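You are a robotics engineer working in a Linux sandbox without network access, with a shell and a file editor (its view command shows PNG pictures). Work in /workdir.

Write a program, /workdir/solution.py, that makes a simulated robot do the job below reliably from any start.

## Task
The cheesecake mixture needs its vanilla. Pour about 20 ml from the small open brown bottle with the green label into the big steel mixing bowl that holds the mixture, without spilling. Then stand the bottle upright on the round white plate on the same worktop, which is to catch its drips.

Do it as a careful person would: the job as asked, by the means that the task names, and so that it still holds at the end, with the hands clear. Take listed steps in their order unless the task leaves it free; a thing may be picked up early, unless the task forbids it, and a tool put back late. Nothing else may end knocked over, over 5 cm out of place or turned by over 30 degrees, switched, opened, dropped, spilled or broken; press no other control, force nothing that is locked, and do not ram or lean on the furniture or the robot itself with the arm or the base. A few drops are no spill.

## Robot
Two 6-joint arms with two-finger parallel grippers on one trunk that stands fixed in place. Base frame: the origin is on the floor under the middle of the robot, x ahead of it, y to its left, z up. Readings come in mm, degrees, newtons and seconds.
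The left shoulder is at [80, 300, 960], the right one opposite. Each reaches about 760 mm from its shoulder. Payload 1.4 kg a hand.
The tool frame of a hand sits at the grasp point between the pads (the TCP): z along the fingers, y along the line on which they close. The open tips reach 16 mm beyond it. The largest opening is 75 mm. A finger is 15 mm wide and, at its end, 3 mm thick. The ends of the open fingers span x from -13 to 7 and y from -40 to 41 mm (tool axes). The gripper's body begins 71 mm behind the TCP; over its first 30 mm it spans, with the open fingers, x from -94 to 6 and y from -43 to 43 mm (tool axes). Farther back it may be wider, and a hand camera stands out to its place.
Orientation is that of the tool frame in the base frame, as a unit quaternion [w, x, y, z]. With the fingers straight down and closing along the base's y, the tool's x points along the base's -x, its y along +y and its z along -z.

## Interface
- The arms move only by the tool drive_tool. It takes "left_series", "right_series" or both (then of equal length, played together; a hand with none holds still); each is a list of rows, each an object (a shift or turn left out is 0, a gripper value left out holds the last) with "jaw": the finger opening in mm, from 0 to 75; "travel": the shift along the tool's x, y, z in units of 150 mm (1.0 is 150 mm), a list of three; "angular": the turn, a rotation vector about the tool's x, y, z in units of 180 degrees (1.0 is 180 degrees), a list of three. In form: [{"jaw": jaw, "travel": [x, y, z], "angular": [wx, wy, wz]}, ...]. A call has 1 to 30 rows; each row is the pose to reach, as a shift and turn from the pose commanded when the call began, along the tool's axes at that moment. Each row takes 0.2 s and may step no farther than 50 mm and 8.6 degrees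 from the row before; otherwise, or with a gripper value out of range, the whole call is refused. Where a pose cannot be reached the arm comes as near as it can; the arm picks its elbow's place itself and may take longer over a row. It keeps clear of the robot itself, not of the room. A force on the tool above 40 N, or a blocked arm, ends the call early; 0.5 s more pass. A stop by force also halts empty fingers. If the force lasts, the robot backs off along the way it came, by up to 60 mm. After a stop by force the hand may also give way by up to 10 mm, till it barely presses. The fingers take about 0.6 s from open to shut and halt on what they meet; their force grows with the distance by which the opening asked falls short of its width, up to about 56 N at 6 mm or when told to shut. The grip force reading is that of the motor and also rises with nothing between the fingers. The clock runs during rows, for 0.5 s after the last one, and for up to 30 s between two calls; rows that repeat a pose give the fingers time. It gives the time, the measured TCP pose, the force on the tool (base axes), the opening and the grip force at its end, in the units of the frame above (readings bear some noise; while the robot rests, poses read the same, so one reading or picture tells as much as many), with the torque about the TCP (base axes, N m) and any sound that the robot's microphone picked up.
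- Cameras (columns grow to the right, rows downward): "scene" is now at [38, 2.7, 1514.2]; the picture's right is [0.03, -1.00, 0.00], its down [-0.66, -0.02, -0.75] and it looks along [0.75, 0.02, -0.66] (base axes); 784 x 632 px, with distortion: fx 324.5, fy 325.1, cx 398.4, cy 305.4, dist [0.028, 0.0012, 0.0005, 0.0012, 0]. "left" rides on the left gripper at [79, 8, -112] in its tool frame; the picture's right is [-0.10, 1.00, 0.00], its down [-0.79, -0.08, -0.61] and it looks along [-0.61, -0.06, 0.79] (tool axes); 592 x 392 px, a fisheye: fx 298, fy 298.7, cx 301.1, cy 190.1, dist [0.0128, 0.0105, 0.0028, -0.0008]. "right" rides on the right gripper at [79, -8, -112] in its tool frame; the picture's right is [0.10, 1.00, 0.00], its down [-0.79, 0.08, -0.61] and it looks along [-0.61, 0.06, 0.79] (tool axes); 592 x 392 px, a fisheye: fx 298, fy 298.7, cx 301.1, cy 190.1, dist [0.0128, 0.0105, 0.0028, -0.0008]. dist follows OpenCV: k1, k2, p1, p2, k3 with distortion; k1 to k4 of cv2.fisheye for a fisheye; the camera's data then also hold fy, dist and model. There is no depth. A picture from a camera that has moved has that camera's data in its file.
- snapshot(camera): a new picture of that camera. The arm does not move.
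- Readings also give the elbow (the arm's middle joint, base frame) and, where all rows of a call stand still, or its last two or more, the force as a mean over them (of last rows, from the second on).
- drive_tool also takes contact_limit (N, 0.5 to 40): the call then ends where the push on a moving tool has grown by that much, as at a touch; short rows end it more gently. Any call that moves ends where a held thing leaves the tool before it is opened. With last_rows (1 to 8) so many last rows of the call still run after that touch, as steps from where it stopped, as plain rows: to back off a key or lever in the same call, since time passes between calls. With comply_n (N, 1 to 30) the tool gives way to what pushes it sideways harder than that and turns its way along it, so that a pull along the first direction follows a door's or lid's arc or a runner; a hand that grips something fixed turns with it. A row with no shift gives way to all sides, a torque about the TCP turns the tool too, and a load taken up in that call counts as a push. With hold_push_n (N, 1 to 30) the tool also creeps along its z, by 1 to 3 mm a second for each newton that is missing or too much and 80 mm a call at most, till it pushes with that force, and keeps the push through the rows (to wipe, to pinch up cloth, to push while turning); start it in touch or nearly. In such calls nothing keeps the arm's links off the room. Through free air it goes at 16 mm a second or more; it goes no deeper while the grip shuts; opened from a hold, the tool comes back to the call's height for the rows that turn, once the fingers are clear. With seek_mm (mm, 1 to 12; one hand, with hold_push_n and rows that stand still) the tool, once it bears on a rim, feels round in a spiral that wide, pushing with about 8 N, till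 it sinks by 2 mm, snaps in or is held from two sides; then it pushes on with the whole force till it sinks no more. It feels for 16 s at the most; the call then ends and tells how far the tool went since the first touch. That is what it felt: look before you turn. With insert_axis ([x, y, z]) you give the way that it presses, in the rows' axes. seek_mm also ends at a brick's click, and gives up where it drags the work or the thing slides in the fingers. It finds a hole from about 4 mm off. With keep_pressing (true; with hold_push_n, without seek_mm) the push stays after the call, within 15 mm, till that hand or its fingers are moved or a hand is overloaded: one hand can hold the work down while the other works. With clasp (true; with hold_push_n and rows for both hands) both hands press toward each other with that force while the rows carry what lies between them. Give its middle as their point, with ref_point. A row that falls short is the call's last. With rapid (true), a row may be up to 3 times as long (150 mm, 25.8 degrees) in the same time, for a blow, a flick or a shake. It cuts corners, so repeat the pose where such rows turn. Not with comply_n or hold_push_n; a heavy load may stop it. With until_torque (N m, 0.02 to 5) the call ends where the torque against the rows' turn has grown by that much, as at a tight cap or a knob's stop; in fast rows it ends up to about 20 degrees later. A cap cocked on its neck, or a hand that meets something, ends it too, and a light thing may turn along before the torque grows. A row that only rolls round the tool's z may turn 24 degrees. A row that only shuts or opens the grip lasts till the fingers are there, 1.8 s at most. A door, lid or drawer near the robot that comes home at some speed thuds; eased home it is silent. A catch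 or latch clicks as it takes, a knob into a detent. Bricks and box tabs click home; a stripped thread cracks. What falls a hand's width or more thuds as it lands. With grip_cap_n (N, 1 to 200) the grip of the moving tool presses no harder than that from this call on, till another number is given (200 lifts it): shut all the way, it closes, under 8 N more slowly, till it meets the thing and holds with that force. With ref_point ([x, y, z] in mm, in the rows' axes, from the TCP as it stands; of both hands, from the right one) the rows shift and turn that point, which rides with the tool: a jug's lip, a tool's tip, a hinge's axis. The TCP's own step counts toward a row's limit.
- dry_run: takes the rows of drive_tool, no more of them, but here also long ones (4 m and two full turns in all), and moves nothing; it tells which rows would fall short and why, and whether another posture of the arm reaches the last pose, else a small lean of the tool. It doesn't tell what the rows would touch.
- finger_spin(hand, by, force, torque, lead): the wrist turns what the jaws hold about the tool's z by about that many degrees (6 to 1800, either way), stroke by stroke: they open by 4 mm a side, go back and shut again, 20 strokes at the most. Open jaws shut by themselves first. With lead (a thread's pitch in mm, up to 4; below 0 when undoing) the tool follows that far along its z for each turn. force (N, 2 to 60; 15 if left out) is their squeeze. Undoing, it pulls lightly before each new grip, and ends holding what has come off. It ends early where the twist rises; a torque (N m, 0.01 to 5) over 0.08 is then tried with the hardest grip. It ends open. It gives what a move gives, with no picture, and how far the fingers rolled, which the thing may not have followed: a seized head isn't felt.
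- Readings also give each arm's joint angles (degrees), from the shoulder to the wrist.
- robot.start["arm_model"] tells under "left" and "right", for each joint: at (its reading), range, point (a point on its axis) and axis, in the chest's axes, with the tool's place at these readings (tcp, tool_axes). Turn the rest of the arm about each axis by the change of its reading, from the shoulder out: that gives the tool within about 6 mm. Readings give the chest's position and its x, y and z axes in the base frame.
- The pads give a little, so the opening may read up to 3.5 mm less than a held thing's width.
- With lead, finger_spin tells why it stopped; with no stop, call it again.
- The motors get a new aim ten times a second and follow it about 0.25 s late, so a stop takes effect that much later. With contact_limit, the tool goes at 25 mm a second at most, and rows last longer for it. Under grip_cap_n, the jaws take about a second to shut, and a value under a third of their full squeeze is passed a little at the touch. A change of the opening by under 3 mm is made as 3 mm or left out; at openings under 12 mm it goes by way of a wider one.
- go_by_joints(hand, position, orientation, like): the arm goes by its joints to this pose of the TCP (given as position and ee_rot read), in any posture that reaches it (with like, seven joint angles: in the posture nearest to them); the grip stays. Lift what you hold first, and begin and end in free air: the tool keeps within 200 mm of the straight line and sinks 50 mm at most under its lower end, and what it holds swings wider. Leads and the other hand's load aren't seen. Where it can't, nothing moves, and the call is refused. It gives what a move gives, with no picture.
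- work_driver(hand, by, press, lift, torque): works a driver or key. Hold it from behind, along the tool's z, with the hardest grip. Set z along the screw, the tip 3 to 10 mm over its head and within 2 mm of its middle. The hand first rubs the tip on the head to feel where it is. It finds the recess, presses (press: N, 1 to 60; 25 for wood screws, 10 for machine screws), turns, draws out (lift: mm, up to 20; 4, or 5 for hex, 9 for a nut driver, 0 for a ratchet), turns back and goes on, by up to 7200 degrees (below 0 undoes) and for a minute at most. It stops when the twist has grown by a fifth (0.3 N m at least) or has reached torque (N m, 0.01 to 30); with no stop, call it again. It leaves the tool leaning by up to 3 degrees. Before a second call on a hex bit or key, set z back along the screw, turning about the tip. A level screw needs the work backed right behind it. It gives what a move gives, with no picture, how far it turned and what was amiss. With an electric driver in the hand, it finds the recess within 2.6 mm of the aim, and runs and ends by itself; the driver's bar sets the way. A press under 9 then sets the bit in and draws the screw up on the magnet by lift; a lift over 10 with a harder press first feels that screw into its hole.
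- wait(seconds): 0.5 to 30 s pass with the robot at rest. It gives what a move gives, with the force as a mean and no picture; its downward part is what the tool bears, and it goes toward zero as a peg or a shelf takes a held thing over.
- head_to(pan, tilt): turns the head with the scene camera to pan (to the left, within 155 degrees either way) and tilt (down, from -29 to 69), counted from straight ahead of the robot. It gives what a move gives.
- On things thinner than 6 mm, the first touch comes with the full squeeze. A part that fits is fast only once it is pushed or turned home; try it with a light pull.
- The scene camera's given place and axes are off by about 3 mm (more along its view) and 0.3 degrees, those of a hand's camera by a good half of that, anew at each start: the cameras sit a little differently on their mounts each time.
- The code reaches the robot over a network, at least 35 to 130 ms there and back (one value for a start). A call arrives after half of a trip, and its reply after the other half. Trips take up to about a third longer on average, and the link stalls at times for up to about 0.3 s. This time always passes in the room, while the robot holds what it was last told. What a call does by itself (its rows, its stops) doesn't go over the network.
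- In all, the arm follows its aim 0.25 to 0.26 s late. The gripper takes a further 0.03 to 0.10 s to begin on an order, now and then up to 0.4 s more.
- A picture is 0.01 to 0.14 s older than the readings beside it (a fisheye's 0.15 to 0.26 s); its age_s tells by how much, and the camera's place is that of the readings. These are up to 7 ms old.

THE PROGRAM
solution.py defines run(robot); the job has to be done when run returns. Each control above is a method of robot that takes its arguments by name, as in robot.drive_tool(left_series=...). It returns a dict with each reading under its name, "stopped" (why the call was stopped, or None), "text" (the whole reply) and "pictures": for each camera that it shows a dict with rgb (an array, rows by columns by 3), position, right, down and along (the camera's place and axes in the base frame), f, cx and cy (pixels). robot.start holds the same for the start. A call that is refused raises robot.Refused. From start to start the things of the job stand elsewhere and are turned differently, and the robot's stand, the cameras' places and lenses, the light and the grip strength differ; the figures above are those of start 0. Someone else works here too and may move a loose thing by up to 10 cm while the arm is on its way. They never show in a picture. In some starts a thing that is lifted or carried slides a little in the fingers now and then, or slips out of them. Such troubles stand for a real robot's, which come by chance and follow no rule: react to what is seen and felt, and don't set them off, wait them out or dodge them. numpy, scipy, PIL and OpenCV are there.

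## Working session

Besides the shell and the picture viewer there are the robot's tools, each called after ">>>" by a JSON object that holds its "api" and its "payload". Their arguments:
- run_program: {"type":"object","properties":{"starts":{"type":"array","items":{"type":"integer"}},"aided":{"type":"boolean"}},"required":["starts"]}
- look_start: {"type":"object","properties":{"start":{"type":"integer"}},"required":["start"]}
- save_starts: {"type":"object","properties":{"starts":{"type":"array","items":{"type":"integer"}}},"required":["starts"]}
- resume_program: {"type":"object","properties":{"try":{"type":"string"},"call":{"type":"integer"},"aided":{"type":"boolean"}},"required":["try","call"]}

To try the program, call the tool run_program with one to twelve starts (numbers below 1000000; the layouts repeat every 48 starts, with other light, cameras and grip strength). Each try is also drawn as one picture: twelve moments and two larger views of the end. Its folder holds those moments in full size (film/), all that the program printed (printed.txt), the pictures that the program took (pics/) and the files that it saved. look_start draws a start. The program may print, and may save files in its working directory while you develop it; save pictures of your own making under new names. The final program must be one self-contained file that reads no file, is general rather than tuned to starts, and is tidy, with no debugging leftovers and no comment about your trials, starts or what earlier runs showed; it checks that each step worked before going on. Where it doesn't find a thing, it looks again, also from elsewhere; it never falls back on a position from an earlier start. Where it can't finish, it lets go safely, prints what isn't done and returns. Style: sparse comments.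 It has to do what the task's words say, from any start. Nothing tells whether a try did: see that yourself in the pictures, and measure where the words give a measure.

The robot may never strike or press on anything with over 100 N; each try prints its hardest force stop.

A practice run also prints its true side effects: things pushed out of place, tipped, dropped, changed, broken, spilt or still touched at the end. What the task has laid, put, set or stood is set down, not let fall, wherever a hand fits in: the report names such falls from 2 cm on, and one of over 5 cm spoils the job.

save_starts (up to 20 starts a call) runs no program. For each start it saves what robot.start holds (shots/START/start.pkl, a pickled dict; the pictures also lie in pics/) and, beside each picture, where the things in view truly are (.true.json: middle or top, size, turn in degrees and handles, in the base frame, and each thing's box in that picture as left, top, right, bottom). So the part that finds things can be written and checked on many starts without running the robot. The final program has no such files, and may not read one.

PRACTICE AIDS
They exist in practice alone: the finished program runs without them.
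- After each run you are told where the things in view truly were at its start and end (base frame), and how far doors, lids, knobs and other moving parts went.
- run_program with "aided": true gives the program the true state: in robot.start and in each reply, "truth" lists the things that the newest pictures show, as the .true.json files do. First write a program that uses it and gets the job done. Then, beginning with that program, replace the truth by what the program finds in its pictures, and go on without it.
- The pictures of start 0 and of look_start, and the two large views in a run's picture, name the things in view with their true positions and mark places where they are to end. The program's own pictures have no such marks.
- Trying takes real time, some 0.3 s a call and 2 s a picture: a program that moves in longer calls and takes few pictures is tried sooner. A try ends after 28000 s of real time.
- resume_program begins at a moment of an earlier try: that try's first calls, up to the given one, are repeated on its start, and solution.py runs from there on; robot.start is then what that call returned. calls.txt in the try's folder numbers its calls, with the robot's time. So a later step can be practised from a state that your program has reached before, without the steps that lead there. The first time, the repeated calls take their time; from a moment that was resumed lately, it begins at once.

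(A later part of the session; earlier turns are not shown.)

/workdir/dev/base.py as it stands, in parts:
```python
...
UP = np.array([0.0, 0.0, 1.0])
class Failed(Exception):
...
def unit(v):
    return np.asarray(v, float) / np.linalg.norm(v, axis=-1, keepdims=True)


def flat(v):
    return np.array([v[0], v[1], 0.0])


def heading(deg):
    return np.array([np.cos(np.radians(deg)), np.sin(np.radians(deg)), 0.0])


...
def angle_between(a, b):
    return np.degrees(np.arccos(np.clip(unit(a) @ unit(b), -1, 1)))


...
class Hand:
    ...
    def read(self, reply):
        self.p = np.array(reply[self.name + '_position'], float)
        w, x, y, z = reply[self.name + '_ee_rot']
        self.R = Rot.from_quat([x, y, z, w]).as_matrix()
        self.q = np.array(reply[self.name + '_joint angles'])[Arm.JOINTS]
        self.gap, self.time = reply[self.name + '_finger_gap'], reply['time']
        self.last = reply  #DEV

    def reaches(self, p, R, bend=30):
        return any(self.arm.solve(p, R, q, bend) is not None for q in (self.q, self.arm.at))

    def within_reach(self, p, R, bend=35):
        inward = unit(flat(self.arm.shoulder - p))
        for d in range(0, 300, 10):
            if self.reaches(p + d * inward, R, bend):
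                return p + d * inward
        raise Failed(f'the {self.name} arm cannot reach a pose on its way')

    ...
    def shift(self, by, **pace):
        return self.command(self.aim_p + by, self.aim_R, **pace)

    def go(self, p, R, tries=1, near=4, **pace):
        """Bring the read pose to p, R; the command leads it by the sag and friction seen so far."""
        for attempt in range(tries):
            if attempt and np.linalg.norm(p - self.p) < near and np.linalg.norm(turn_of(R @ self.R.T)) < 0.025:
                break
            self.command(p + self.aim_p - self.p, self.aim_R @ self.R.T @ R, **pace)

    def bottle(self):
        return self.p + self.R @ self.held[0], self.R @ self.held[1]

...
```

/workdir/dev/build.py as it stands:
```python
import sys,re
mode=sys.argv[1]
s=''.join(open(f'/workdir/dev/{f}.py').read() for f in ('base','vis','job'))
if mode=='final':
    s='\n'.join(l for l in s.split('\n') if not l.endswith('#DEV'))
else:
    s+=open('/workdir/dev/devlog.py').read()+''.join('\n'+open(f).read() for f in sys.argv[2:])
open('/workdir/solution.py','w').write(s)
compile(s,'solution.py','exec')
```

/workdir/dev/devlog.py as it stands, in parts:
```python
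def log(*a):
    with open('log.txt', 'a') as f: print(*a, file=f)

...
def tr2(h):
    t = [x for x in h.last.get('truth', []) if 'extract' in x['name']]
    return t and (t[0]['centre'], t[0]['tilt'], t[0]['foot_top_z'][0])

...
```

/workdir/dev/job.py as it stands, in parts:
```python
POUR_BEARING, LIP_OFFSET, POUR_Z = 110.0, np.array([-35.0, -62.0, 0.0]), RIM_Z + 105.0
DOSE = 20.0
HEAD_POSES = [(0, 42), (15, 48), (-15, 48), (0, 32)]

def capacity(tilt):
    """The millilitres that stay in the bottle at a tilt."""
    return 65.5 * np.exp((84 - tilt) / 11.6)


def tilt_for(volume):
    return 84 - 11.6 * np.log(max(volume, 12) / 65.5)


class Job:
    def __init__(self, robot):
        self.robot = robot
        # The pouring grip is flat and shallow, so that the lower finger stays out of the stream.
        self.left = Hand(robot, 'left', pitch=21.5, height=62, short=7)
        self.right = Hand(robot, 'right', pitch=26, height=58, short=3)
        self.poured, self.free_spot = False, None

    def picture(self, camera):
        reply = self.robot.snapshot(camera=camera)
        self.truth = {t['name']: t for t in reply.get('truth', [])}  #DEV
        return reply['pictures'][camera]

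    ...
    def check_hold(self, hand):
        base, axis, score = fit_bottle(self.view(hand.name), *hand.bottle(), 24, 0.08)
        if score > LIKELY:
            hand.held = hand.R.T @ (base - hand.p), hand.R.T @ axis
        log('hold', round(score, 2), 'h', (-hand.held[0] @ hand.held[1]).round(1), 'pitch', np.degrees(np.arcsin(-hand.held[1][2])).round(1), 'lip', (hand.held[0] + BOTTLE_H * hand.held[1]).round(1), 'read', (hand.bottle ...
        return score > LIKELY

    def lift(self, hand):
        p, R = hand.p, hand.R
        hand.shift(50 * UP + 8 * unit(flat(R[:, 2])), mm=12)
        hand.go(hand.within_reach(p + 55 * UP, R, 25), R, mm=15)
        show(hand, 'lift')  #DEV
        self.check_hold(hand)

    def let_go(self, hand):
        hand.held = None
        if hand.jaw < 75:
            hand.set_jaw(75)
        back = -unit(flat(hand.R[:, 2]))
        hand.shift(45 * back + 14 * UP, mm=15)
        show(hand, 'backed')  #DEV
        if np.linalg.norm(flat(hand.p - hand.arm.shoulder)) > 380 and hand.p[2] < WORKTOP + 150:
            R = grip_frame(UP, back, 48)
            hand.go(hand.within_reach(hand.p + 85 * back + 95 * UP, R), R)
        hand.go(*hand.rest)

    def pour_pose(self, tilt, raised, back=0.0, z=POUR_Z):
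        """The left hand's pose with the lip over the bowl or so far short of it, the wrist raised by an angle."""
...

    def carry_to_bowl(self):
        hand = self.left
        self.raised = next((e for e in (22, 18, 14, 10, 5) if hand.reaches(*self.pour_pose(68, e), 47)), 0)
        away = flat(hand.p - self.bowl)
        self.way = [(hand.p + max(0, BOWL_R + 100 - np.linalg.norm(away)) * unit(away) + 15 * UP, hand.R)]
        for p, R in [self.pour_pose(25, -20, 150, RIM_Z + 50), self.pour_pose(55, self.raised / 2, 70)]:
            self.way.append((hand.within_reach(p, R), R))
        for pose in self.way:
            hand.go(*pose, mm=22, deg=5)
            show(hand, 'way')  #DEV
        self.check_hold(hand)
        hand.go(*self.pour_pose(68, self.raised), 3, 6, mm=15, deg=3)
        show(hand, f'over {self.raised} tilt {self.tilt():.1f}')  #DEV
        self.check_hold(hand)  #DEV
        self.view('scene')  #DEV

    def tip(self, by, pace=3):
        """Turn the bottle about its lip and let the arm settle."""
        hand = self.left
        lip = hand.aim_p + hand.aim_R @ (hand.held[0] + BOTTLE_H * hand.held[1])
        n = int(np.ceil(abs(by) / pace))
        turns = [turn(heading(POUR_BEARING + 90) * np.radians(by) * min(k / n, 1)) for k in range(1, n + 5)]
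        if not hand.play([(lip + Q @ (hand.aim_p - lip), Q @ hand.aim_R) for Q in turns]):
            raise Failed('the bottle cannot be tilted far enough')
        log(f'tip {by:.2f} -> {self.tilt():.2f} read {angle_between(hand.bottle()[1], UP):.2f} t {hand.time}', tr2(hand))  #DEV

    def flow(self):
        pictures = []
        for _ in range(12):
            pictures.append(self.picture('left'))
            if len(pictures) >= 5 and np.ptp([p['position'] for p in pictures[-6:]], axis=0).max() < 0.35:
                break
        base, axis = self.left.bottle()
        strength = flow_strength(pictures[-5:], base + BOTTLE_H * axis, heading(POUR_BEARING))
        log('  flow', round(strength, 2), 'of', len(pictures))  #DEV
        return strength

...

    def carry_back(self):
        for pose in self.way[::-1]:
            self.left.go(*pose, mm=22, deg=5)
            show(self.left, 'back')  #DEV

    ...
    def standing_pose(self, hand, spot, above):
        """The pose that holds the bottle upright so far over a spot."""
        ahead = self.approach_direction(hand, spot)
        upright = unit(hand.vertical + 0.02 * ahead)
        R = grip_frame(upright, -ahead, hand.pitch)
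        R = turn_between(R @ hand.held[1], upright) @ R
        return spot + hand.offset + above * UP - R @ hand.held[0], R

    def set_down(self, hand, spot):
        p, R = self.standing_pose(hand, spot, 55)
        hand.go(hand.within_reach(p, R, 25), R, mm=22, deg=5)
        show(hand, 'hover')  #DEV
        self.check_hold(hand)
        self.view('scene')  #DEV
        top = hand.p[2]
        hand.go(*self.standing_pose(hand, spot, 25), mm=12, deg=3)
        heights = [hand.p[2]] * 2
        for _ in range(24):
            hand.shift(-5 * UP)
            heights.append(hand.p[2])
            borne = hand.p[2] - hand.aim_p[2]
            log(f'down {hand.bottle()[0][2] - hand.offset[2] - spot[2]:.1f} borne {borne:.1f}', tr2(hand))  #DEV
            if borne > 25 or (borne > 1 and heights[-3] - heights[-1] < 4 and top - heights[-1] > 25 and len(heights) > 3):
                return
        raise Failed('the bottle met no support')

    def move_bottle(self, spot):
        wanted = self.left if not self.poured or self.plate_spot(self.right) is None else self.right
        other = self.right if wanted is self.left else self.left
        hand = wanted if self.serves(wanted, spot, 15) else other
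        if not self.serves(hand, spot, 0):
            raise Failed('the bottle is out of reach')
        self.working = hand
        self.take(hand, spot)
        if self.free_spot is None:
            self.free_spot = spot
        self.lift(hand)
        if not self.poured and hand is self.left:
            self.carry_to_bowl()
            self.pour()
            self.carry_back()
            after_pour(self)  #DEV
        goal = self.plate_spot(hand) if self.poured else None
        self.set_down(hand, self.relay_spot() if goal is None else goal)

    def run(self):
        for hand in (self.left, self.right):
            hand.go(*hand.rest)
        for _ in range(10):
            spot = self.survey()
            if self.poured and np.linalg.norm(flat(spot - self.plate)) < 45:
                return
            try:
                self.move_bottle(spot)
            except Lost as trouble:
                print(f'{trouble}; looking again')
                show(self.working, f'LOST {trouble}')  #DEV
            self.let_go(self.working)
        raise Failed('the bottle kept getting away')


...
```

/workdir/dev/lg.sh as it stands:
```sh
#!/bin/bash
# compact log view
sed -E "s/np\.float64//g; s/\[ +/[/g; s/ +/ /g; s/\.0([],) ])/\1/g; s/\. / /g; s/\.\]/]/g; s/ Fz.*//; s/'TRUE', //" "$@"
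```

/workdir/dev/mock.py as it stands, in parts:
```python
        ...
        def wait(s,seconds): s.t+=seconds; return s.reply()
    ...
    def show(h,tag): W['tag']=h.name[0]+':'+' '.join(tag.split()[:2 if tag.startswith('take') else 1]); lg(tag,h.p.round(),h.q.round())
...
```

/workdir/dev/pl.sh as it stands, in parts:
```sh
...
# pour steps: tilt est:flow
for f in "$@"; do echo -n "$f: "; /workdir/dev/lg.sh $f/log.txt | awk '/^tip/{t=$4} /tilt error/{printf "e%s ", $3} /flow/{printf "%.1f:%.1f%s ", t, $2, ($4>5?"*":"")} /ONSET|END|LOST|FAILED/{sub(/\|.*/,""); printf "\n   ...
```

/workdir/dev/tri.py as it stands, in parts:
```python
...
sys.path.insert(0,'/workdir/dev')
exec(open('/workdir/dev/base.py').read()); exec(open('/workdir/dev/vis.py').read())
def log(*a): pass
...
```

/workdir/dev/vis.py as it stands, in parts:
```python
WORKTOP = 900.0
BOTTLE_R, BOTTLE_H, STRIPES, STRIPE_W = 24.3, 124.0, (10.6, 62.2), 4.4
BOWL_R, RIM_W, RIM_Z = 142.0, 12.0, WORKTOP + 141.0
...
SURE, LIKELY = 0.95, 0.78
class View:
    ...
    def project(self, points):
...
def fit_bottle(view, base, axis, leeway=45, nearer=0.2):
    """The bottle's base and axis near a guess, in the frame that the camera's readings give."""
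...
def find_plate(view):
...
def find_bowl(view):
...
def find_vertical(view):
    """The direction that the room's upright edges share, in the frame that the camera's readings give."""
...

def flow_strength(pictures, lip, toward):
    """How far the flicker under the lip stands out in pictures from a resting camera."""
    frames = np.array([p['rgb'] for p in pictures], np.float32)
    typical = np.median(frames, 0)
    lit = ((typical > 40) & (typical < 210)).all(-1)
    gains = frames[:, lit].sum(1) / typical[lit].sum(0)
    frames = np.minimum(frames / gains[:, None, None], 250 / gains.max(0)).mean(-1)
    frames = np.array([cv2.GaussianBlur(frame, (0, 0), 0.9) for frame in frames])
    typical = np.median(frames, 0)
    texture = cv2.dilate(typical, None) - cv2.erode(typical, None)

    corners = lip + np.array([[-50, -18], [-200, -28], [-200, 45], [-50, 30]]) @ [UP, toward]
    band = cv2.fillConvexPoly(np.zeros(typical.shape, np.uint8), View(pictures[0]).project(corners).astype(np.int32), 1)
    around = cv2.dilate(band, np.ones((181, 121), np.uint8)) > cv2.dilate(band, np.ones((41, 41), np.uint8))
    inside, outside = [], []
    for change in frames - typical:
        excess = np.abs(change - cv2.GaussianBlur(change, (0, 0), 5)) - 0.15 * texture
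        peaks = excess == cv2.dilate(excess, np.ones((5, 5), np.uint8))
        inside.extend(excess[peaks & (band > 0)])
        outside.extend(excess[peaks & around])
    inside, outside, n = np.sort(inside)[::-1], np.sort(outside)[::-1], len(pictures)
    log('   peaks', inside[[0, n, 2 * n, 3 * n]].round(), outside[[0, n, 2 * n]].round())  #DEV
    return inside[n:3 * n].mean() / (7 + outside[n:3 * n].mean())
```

View /tmp/g.png

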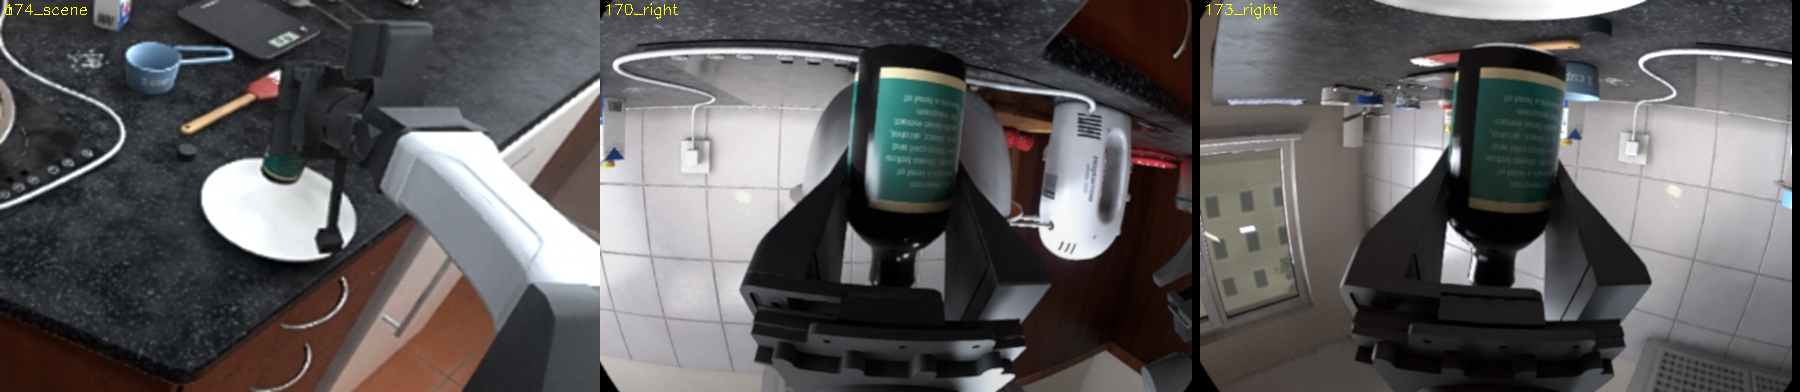

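```bash
cd /workdir && python3 - <<'E'
s=open('dev/vis.py').read()
i=s.index('def flow_strength')
s=s[:i]+'''def flicker(pictures, lip, up, toward):
    """How strongly streaks come and go in a resting camera's pictures: under the lip, and well away from there."""
    frames = np.array([p['rgb'] for p in pictures], np.float32)
    typical = np.median(frames, 0)
    lit = ((typical > 40) & (typical < 210)).all(-1)
    gains = frames[:, lit].sum(1) / typical[lit].sum(0)
    frames = np.minimum(frames / gains[:, None, None], 250 / gains.max(0)).mean(-1)

    corners = View(pictures[0]).project(lip + np.array([[-70, -32], [-200, -45], [-200, 50], [-70, 32]]) @ [up, toward])
    band = cv2.fillConvexPoly(np.zeros(lit.shape, np.uint8), corners.astype(np.int32), 1)
    away = cv2.dilate(band, np.ones((301, 141), np.uint8)) > cv2.dilate(band, np.ones((61, 61), np.uint8))
    fall = unit(corners[1] + corners[2] - corners[0] - corners[3])
    y, x = np.mgrid[-7:8, -7:8]
    along, across = x * fall[0] + y * fall[1], y * fall[0] - x * fall[1]
    thin, wide = (np.exp(-0.5 * (along / 2.2) ** 2 - 0.5 * (across / width) ** 2) for width in (0.9, 3.0))
    streaks = np.array([cv2.filter2D(frame, -1, thin / thin.sum() - wide / wide.sum()) for frame in frames])

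    typical = np.median(streaks, 0)
    excess = np.abs(streaks - typical) - 0.15 * (cv2.dilate(typical, None) - cv2.erode(typical, None))
    peaks = np.array([e == cv2.dilate(e, np.ones((5, 5), np.uint8)) for e in excess])
    inside, outside = (np.sort(excess[peaks & mask])[::-1] for mask in (band > 0, away))
    return inside[2:12].mean(), outside[15:30].mean()
'''
open('dev/vis.py','w').write(s)

s=open('dev/job.py').read()
a=s.index('    def flow(self):'); b=s.index('    def carry_back')
s=s[:a]+'''    def watch(self):
        pictures = []
        for _ in range(14):
            pictures.append(self.picture('left'))
            if len(pictures) >= 5 and np.ptp([p['position'] for p in pictures[-8:]], axis=0).max() < 0.35:
                break
        return pictures[-5:]

    def flow(self, pictures, up):
        base, axis = self.left.bottle()
        return flicker(pictures, base + BOTTLE_H * axis, up, heading(POUR_BEARING))

    def gauge(self):
        """While nothing runs yet: the true vertical, the error of the read tilt and the pictures' own flicker."""
        ups, errors, calm = [], [], []
        for tilt in (71, 72.5, 74, 75.5, 77):
            self.tip(tilt - self.tilt() - np.median(errors or [0]))
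            pictures = self.watch()
            view = View(pictures[-1])
            _, axis, score = fit_bottle(view, *self.left.bottle(), 12, 0.08)
            up, support = find_vertical(view)
            log('  tilt error', round(angle_between(axis, up) - self.tilt(), 2), round(score, 2), round(support), np.degrees(up[:2]).round(1))  #DEV
            if score > LIKELY and support > 400:
                ups.append(up)
                errors.append(angle_between(axis, up) - self.tilt())
            calm.append(self.flow(pictures, np.median(ups or [UP], 0))[0])
        return np.median(ups or [UP], 0), np.median(errors or [0]), max(2.3, np.median(calm))

    def pour(self):
        up, error, calm = self.gauge()
        tilts, wet = [self.tilt()], [False]
        while sum(wet[-4:]) < 2:
            if self.tilt() + error > 94:
                raise Failed('nothing was seen to run from the bottle')
            self.tip(1.0 if self.tilt() + error < 79 else 0.55)
            inside, outside = self.flow(self.watch(), up)
            tilts.append(self.tilt())
            wet.append(inside > max(2.2 * calm, 2.4 + 2 * outside))
            log('  flow', round(inside / max(2.2 * calm, 2.4 + 2 * outside), 2), 'of', 5, round(inside, 1), round(outside, 1), round(calm, 1))  #DEV
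        self.poured = True
        first = wet.index(True, -4)
        onset = np.mean(tilts[first - 1:first + 1]) + error
        goal = tilt_for(capacity(onset) - DOSE) - error
        log('ONSET', round(onset - error, 2), 'error', round(error, 2), 'fill', round(capacity(onset), 1))  #DEV
        for _ in range(9):
            if goal - self.tilt() < 0.2:
                break
            self.tip(min(1.2, goal - self.tilt()))
        self.left.read(self.robot.wait(seconds=6))
        log('END', round(self.tilt(), 2), 'goal', round(goal, 2), 'left', round(capacity(self.tilt() + error), 1), self.left.time)  #DEV
        self.tip(66 - self.tilt(), 5)
        self.robot.wait(seconds=2)

'''+s[b:]

a=s.index('    def lift(self, hand):'); b=s.index('    def let_go')
s=s[:a]+'''    def lift(self, hand):
        p, R = hand.p, hand.R
        hand.shift(45 * UP + 6 * unit(flat(R[:, 2])), mm=12)
        hand.go(hand.within_reach(p + CARRY * UP, R, 25), R, 2, 5, mm=12)
        show(hand, 'lift')  #DEV
        self.check_hold(hand)

'''+s[b:]

a=s.index('    def carry_to_bowl(self):'); b=s.index('    def tip(self')
s=s[:a]+'''    def carry_to_bowl(self):
        """The open bottle rises upright over its free spot and is tilted only above the rim."""
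        hand = self.left
        p, R = self.standing_pose(hand, self.free_spot, RIM_Z + 30 - WORKTOP)
        self.trail = [(hand.within_reach(p, R), R)]
        hand.go(*self.trail[0], mm=20, deg=4)
        show(hand, 'high')  #DEV
        self.check_hold(hand)
        log('bowl again', *[np.round(x, 2) for x in find_bowl(self.view('scene'))], self.bowl.round())  #DEV
        raised = next((e for e in (22, 18, 14, 10, 5) if hand.reaches(*self.pour_pose(68, e), 47)), 0)
        p, R = self.pour_pose(55, raised / 2, 70)
        self.trail.append((hand.within_reach(p, R), R))
        hand.go(*self.trail[1], mm=22, deg=5)
        show(hand, 'way')  #DEV
        self.check_hold(hand)
        hand.go(*self.pour_pose(68, raised), 3, 6, mm=15, deg=3)
        show(hand, f'over {raised} tilt {self.tilt():.1f}')  #DEV
        self.check_hold(hand)  #DEV

'''+s[b:]
s=s.replace('''        for pose in self.way[::-1]:
            self.left.go(*pose, mm=22, deg=5)
''','''        while self.trail:
            self.left.go(*self.trail.pop(), mm=22, deg=5)
''')
a=s.index('    def set_down(self'); b=s.index("        top = hand.p[2]")
s=s[:a]+'''    def hover(self, hand, spot):
        """Come down to carrying height first, then travel low and slowly."""
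        start = np.r_[(hand.bottle()[0] - hand.offset)[:2], WORKTOP]
        if hand.bottle()[0][2] - hand.offset[2] > WORKTOP + CARRY + 25:
            hand.go(*self.standing_pose(hand, self.free_spot, CARRY), mm=20, deg=4)
            start = self.free_spot
        for via in np.linspace(start, np.r_[spot[:2], WORKTOP], 2 + int(np.linalg.norm(spot - start) / 90))[1:]:
            p, R = self.standing_pose(hand, via, CARRY)
            hand.go(hand.within_reach(p, R, 25), R, mm=14, deg=4)
            show(hand, f'via {tr2(hand)}')  #DEV

    def set_down(self, hand, spot):
        self.hover(hand, spot)
        self.check_hold(hand)
        log('plate again', *[np.round(x, 2) for x in find_plate(self.view('scene'))], self.plate.round())  #DEV
'''+s[b:]
s=s.replace("hand.go(*self.standing_pose(hand, spot, 25), mm=12, deg=3)","hand.go(*self.standing_pose(hand, spot, 22), mm=12, deg=3)")
s=s.replace("top - heights[-1] > 25","top - heights[-1] > 15")
s=s.replace("DOSE = 20.0\n","DOSE, CARRY = 20.0, 45.0\n")
s=s.replace("self.poured, self.free_spot = False, None","self.poured, self.free_spot, self.trail = False, None, []")
s=s.replace('''        if self.free_spot is None:
            self.free_spot = spot
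''','''        if spot[2] == WORKTOP:
            self.free_spot = spot
''')
s=s.replace('''                show(self.working, f'LOST {trouble}')  #DEV
''','''                show(self.working, f'LOST {trouble} {tr2(self.working)}')  #DEV
                self.working.held = None
                self.trail = self.trail if len(self.trail) > 1 else []
                self.carry_back()
''')
open('dev/job.py','w').write(s)
E
python3 dev/build.py dev; sed -n 1,200p dev/mock.py
```

```text
"""Kinematic mock: runs solution.py with true places instead of vision, reports clearances."""
import sys, json, pickle, numpy as np
__name__='x'
exec(open('/workdir/dev/geo.py').read())
src=open('/workdir/solution.py').read()
ES=[]
def one(s,verbose=False):
    d=pickle.load(open(f'/workdir/shots/{s}/start.pkl','rb'))
    T={x['name']:np.array(x['centre'],float) for x in json.load(open(f'/workdir/shots/{s}/pics/000_scene.true.json'))['things']}
    G={}; exec(src,G); bowl=T['steel mixing bowl']; plate=T['side plate']
    W=dict(base=np.r_[T['vanilla extract bottle'][:2],900.],axis=UP,tag='start'); worst={}; notes=[]
    def note(k,v):
        if v<worst.get(k,(1e9,))[0]: worst[k]=(round(v),W['tag'])
    class R_:
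        start=d
        def __init__(s):
            s.arm={h:Arm(d,h) for h in('left','right')}; s.q={h:s.arm[h].at.copy() for h in s.arm}; s.aim={h:s.arm[h].forward(s.q[h])[:2] for h in s.arm}; s.held={h:None for h in s.arm}; s.t=0
        def reply(s,text=''):
            r=dict(time=s.t,stopped=None,text=text,pictures={})
            for h in s.arm:
                p,R=s.arm[h].forward(s.q[h])[:2]; x,y,z,w=Rot.from_matrix(R).as_quat()
                r[h+'_position']=p;r[h+'_ee_rot']=[w,x,y,z];r[h+'_joint angles']=np.insert(s.q[h],2,0);r[h+'_finger_gap']=48 if s.held[h] else 75;r[h+'_finger_force']=0;r[h+'_force']=[0,0,0]
            return r
        def wait(s,seconds): s.t+=seconds; return s.reply()
        def drive_tool(s,**k):
            h='left' if 'left_series' in k else 'right'; p0,R0=s.aim[h]; o='right' if h=='left' else 'left'
            for row in k[h+'_series']:
                p=p0+R0@np.array(row['travel'])*150; R=R0@turn(np.array(row['angular'])*np.pi); pp=p.copy()
                if s.held[h]:
                    b=p+R@s.held[h][0]; fl=909 if np.linalg.norm((b-plate)[:2])<90 else 900
                    pp[2]+=max(0,fl-b[2])
                q=s.arm[h].solve(pp,R,s.q[h],14)
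                if q is None: notes.append(('unreach',h,W['tag'])); return s.reply('out of reach')
                s.q[h]=q; s.aim[h]=p,R; s.t+=.2; p=pp
                if row['jaw']<40 and not s.held[h]: s.held[h]=R.T@(W['base']-p),R.T@W['axis']
                if row['jaw']>60: s.held[h]=None
                if s.held[h]: W['base'],W['axis']=p+R@s.held[h][0],R@s.held[h][1]
                B=body(s.arm[h],q,s.held[h]); rim,be,mx=clear(B,bowl); note('rim',rim);note('beat',be);note('mix',mx);note('elbow',q[2])
                P=B[:,:3]-[bowl[0],bowl[1],0]; low=P[:,2]<1030
                if low.any(): note('wall',(np.hypot(P[low,0],P[low,1])-np.interp(P[low,2],[900,950,1030],[85,120,132])-B[low,3]).min())
                B0=body(s.arm[h],q); on=np.hypot(*(B0[:,:2]-plate[:2]).T)<99+B0[:,3]
                if on.any(): note('plate',(B0[on,2]-B0[on,3]).min()-919)
                E=np.array([(-400,230),(-339,130),(-230,24),(-167,-102),(-250,-373),(173,-721),(900,0),(0,900)],np.float32)+np.float32(bowl[:2])
                lowp=[b for b in B0 if b[2]-b[3]<905]
                for b in lowp: note('top',-cv2.pointPolygonTest(E.reshape(-1,1,2),(float(b[0]),float(b[1])),True)-b[3])
                O=body(s.arm[o],s.q[o]); note('arms',(np.linalg.norm(B[:,None,:3]-O[None,:,:3],axis=-1)-B[:,None,3]-O[None,:,3]).min())
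                if not s.held[h] and np.linalg.norm(p-W['base']-62*UP)>110: note('bottle',(seg(B0[:,:3],W['base'],W['base']+110*UP)-B0[:,3]-24).min())
            s.t+=.5; return s.reply()
    def lg(*a):
        if verbose and a[0]!='ODD': print(*a)
    def show(h,tag): W['tag']=h.name[0]+':'+' '.join(tag.split()[:2 if tag.startswith('take') else 1]); lg(tag,h.p.round(),h.q.round())
    class V: eye=np.array([38,3,1514.])
    G.update(log=lg,show=show,View=lambda p:V,tr=lambda j:'',experiment=lambda j:None,find_bowl=lambda v:(np.r_[bowl[:2],1041],1),find_plate=lambda v:(np.r_[plate[:2],909],1),
      find_standing_bottle=lambda v,f=900:(W['base'].copy(),1),spot_bottle=lambda *a:(W['base'],W['axis'],1.2),fit_bottle=lambda *a:(W['base'],W['axis'],1.2))
    G['Job'].view=lambda s,c:V
    def pour(job):
        for t in (80,92,60): job.left.go(*job.pour_pose(t,job.raised)); W['tag']='pour%d'%job.raised; job.poured=True; ES.append(job.raised)
    G['Job'].pour=pour; G['experiment']=pour
    try: G['run'](R_())
    except Exception as e: notes.append(repr(e))
    lim=dict(top=20,rim=35,beat=25,mix=35,wall=25,plate=8,arms=40,bottle=25,elbow=30)
    bad={k:v for k,v in worst.items() if v[0]<lim[k] or verbose}; e=np.linalg.norm((W['base']-plate)[:2]).round()
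    if bad or notes or e>25: print(s,'end',e,bad,notes[:3])
for s in (map(int,sys.argv[1:]) if sys.argv[1:] else range(48)): one(s,len(sys.argv)==2)
from collections import Counter; print(Counter(ES))
```

```bash
cd /workdir && sed -i "s/        for t in (80,92,60): job.left.go(\*job.pour_pose(t,job.raised)); W\['tag'\]='pour%d'%job.raised; job.poured=True; ES.append(job.raised)/        e=next((e for e in (22,18,14,10,5) if job.left.reaches(*job.pour_pose(68,e),47)),0)\n        for t in (80,93,66): job.left.go(*job.pour_pose(t,e)); W['tag']='pour%d'%e; job.poured=True; ES.append(e)/; s/mix=35,/mix=-5,/; s/def show(h,tag): W/def show(h,tag): tag=tag.split(' (')[0]; W/" dev/mock.py && python3 dev/mock.py 2>&1 | cut -c1-170 | tail -32
```

```text
6 end 8.0 {'elbow': (29, 'l:via')} []
7 end 0.0 {'beat': (24, 'pour18')} []
8 end 0.0 {'top': (12, 'l:via')} []
9 end 0.0 {'beat': (24, 'pour18'), 'top': (-2, 'l:via')} []
10 end 0.0 {'top': (7, 'l:via')} []
12 end 0.0 {'beat': (21, 'pour14')} []
13 end 0.0 {'beat': (24, 'pour18')} []
14 end 0.0 {'beat': (24, 'pour18')} []
15 end 0.0 {'beat': (24, 'pour18')} []
16 end 0.0 {'beat': (24, 'pour18')} []
18 end 0.0 {'beat': (21, 'pour14')} []
19 end 0.0 {'beat': (21, 'pour14')} []
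21 end 0.0 {'beat': (24, 'pour18')} []
22 end 0.0 {'beat': (24, 'pour18')} []
23 end 0.0 {'beat': (21, 'pour14')} []
26 end 0.0 {'beat': (24, 'pour18')} []
27 end 0.0 {'beat': (21, 'pour14')} []
28 end 0.0 {'beat': (24, 'pour18')} []
29 end 0.0 {'beat': (24, 'pour18')} []
30 end 0.0 {'beat': (24, 'pour18')} []
31 end 0.0 {'rim': (23, 'l:back'), 'beat': (24, 'pour18')} []
32 end 0.0 {'top': (19, 'l:via')} []
33 end 0.0 {'beat': (21, 'pour14')} []
34 end 0.0 {'beat': (24, 'pour18')} []
37 end 0.0 {'beat': (24, 'pour18')} []
38 end 0.0 {'beat': (24, 'pour18')} []
39 end 0.0 {'beat': (24, 'pour18')} []
42 end 0.0 {'beat': (24, 'pour18')} []
43 end 0.0 {'beat': (24, 'pour18'), 'top': (-60, 'l:via')} []
45 end 0.0 {'beat': (24, 'pour18')} []
46 end 0.0 {'beat': (24, 'pour18')} []
Counter({18: 72, 22: 51, 14: 21})
```

```bash
cd /workdir
cat > dev/sum.sh <<'E'
#!/bin/bash
for f in "$@"; do echo "== $f"; /workdir/dev/lg.sh $f/log.txt | awk '/^tip/{t=$4} /flow/{if($2>0.75) fl=fl sprintf("%.1f:%.1f ", t, $2)} /^hold/{h=h sprintf("%s/%.0f ",int($4+.5),$6)} /again/{a=a $0 "; "} /^ONSET/{print " " fl $0} /^END/{print " " $0} /LOST|FAILED|ODD|no longer/{sub(/ err .* gap/," gap"); print " " substr($0,1,170)} END{print " " h; print " " a}' | sed 's/, /,/g; s/  */ /g'; done
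E
chmod +x dev/sum.sh
```

```text
(no output)
```

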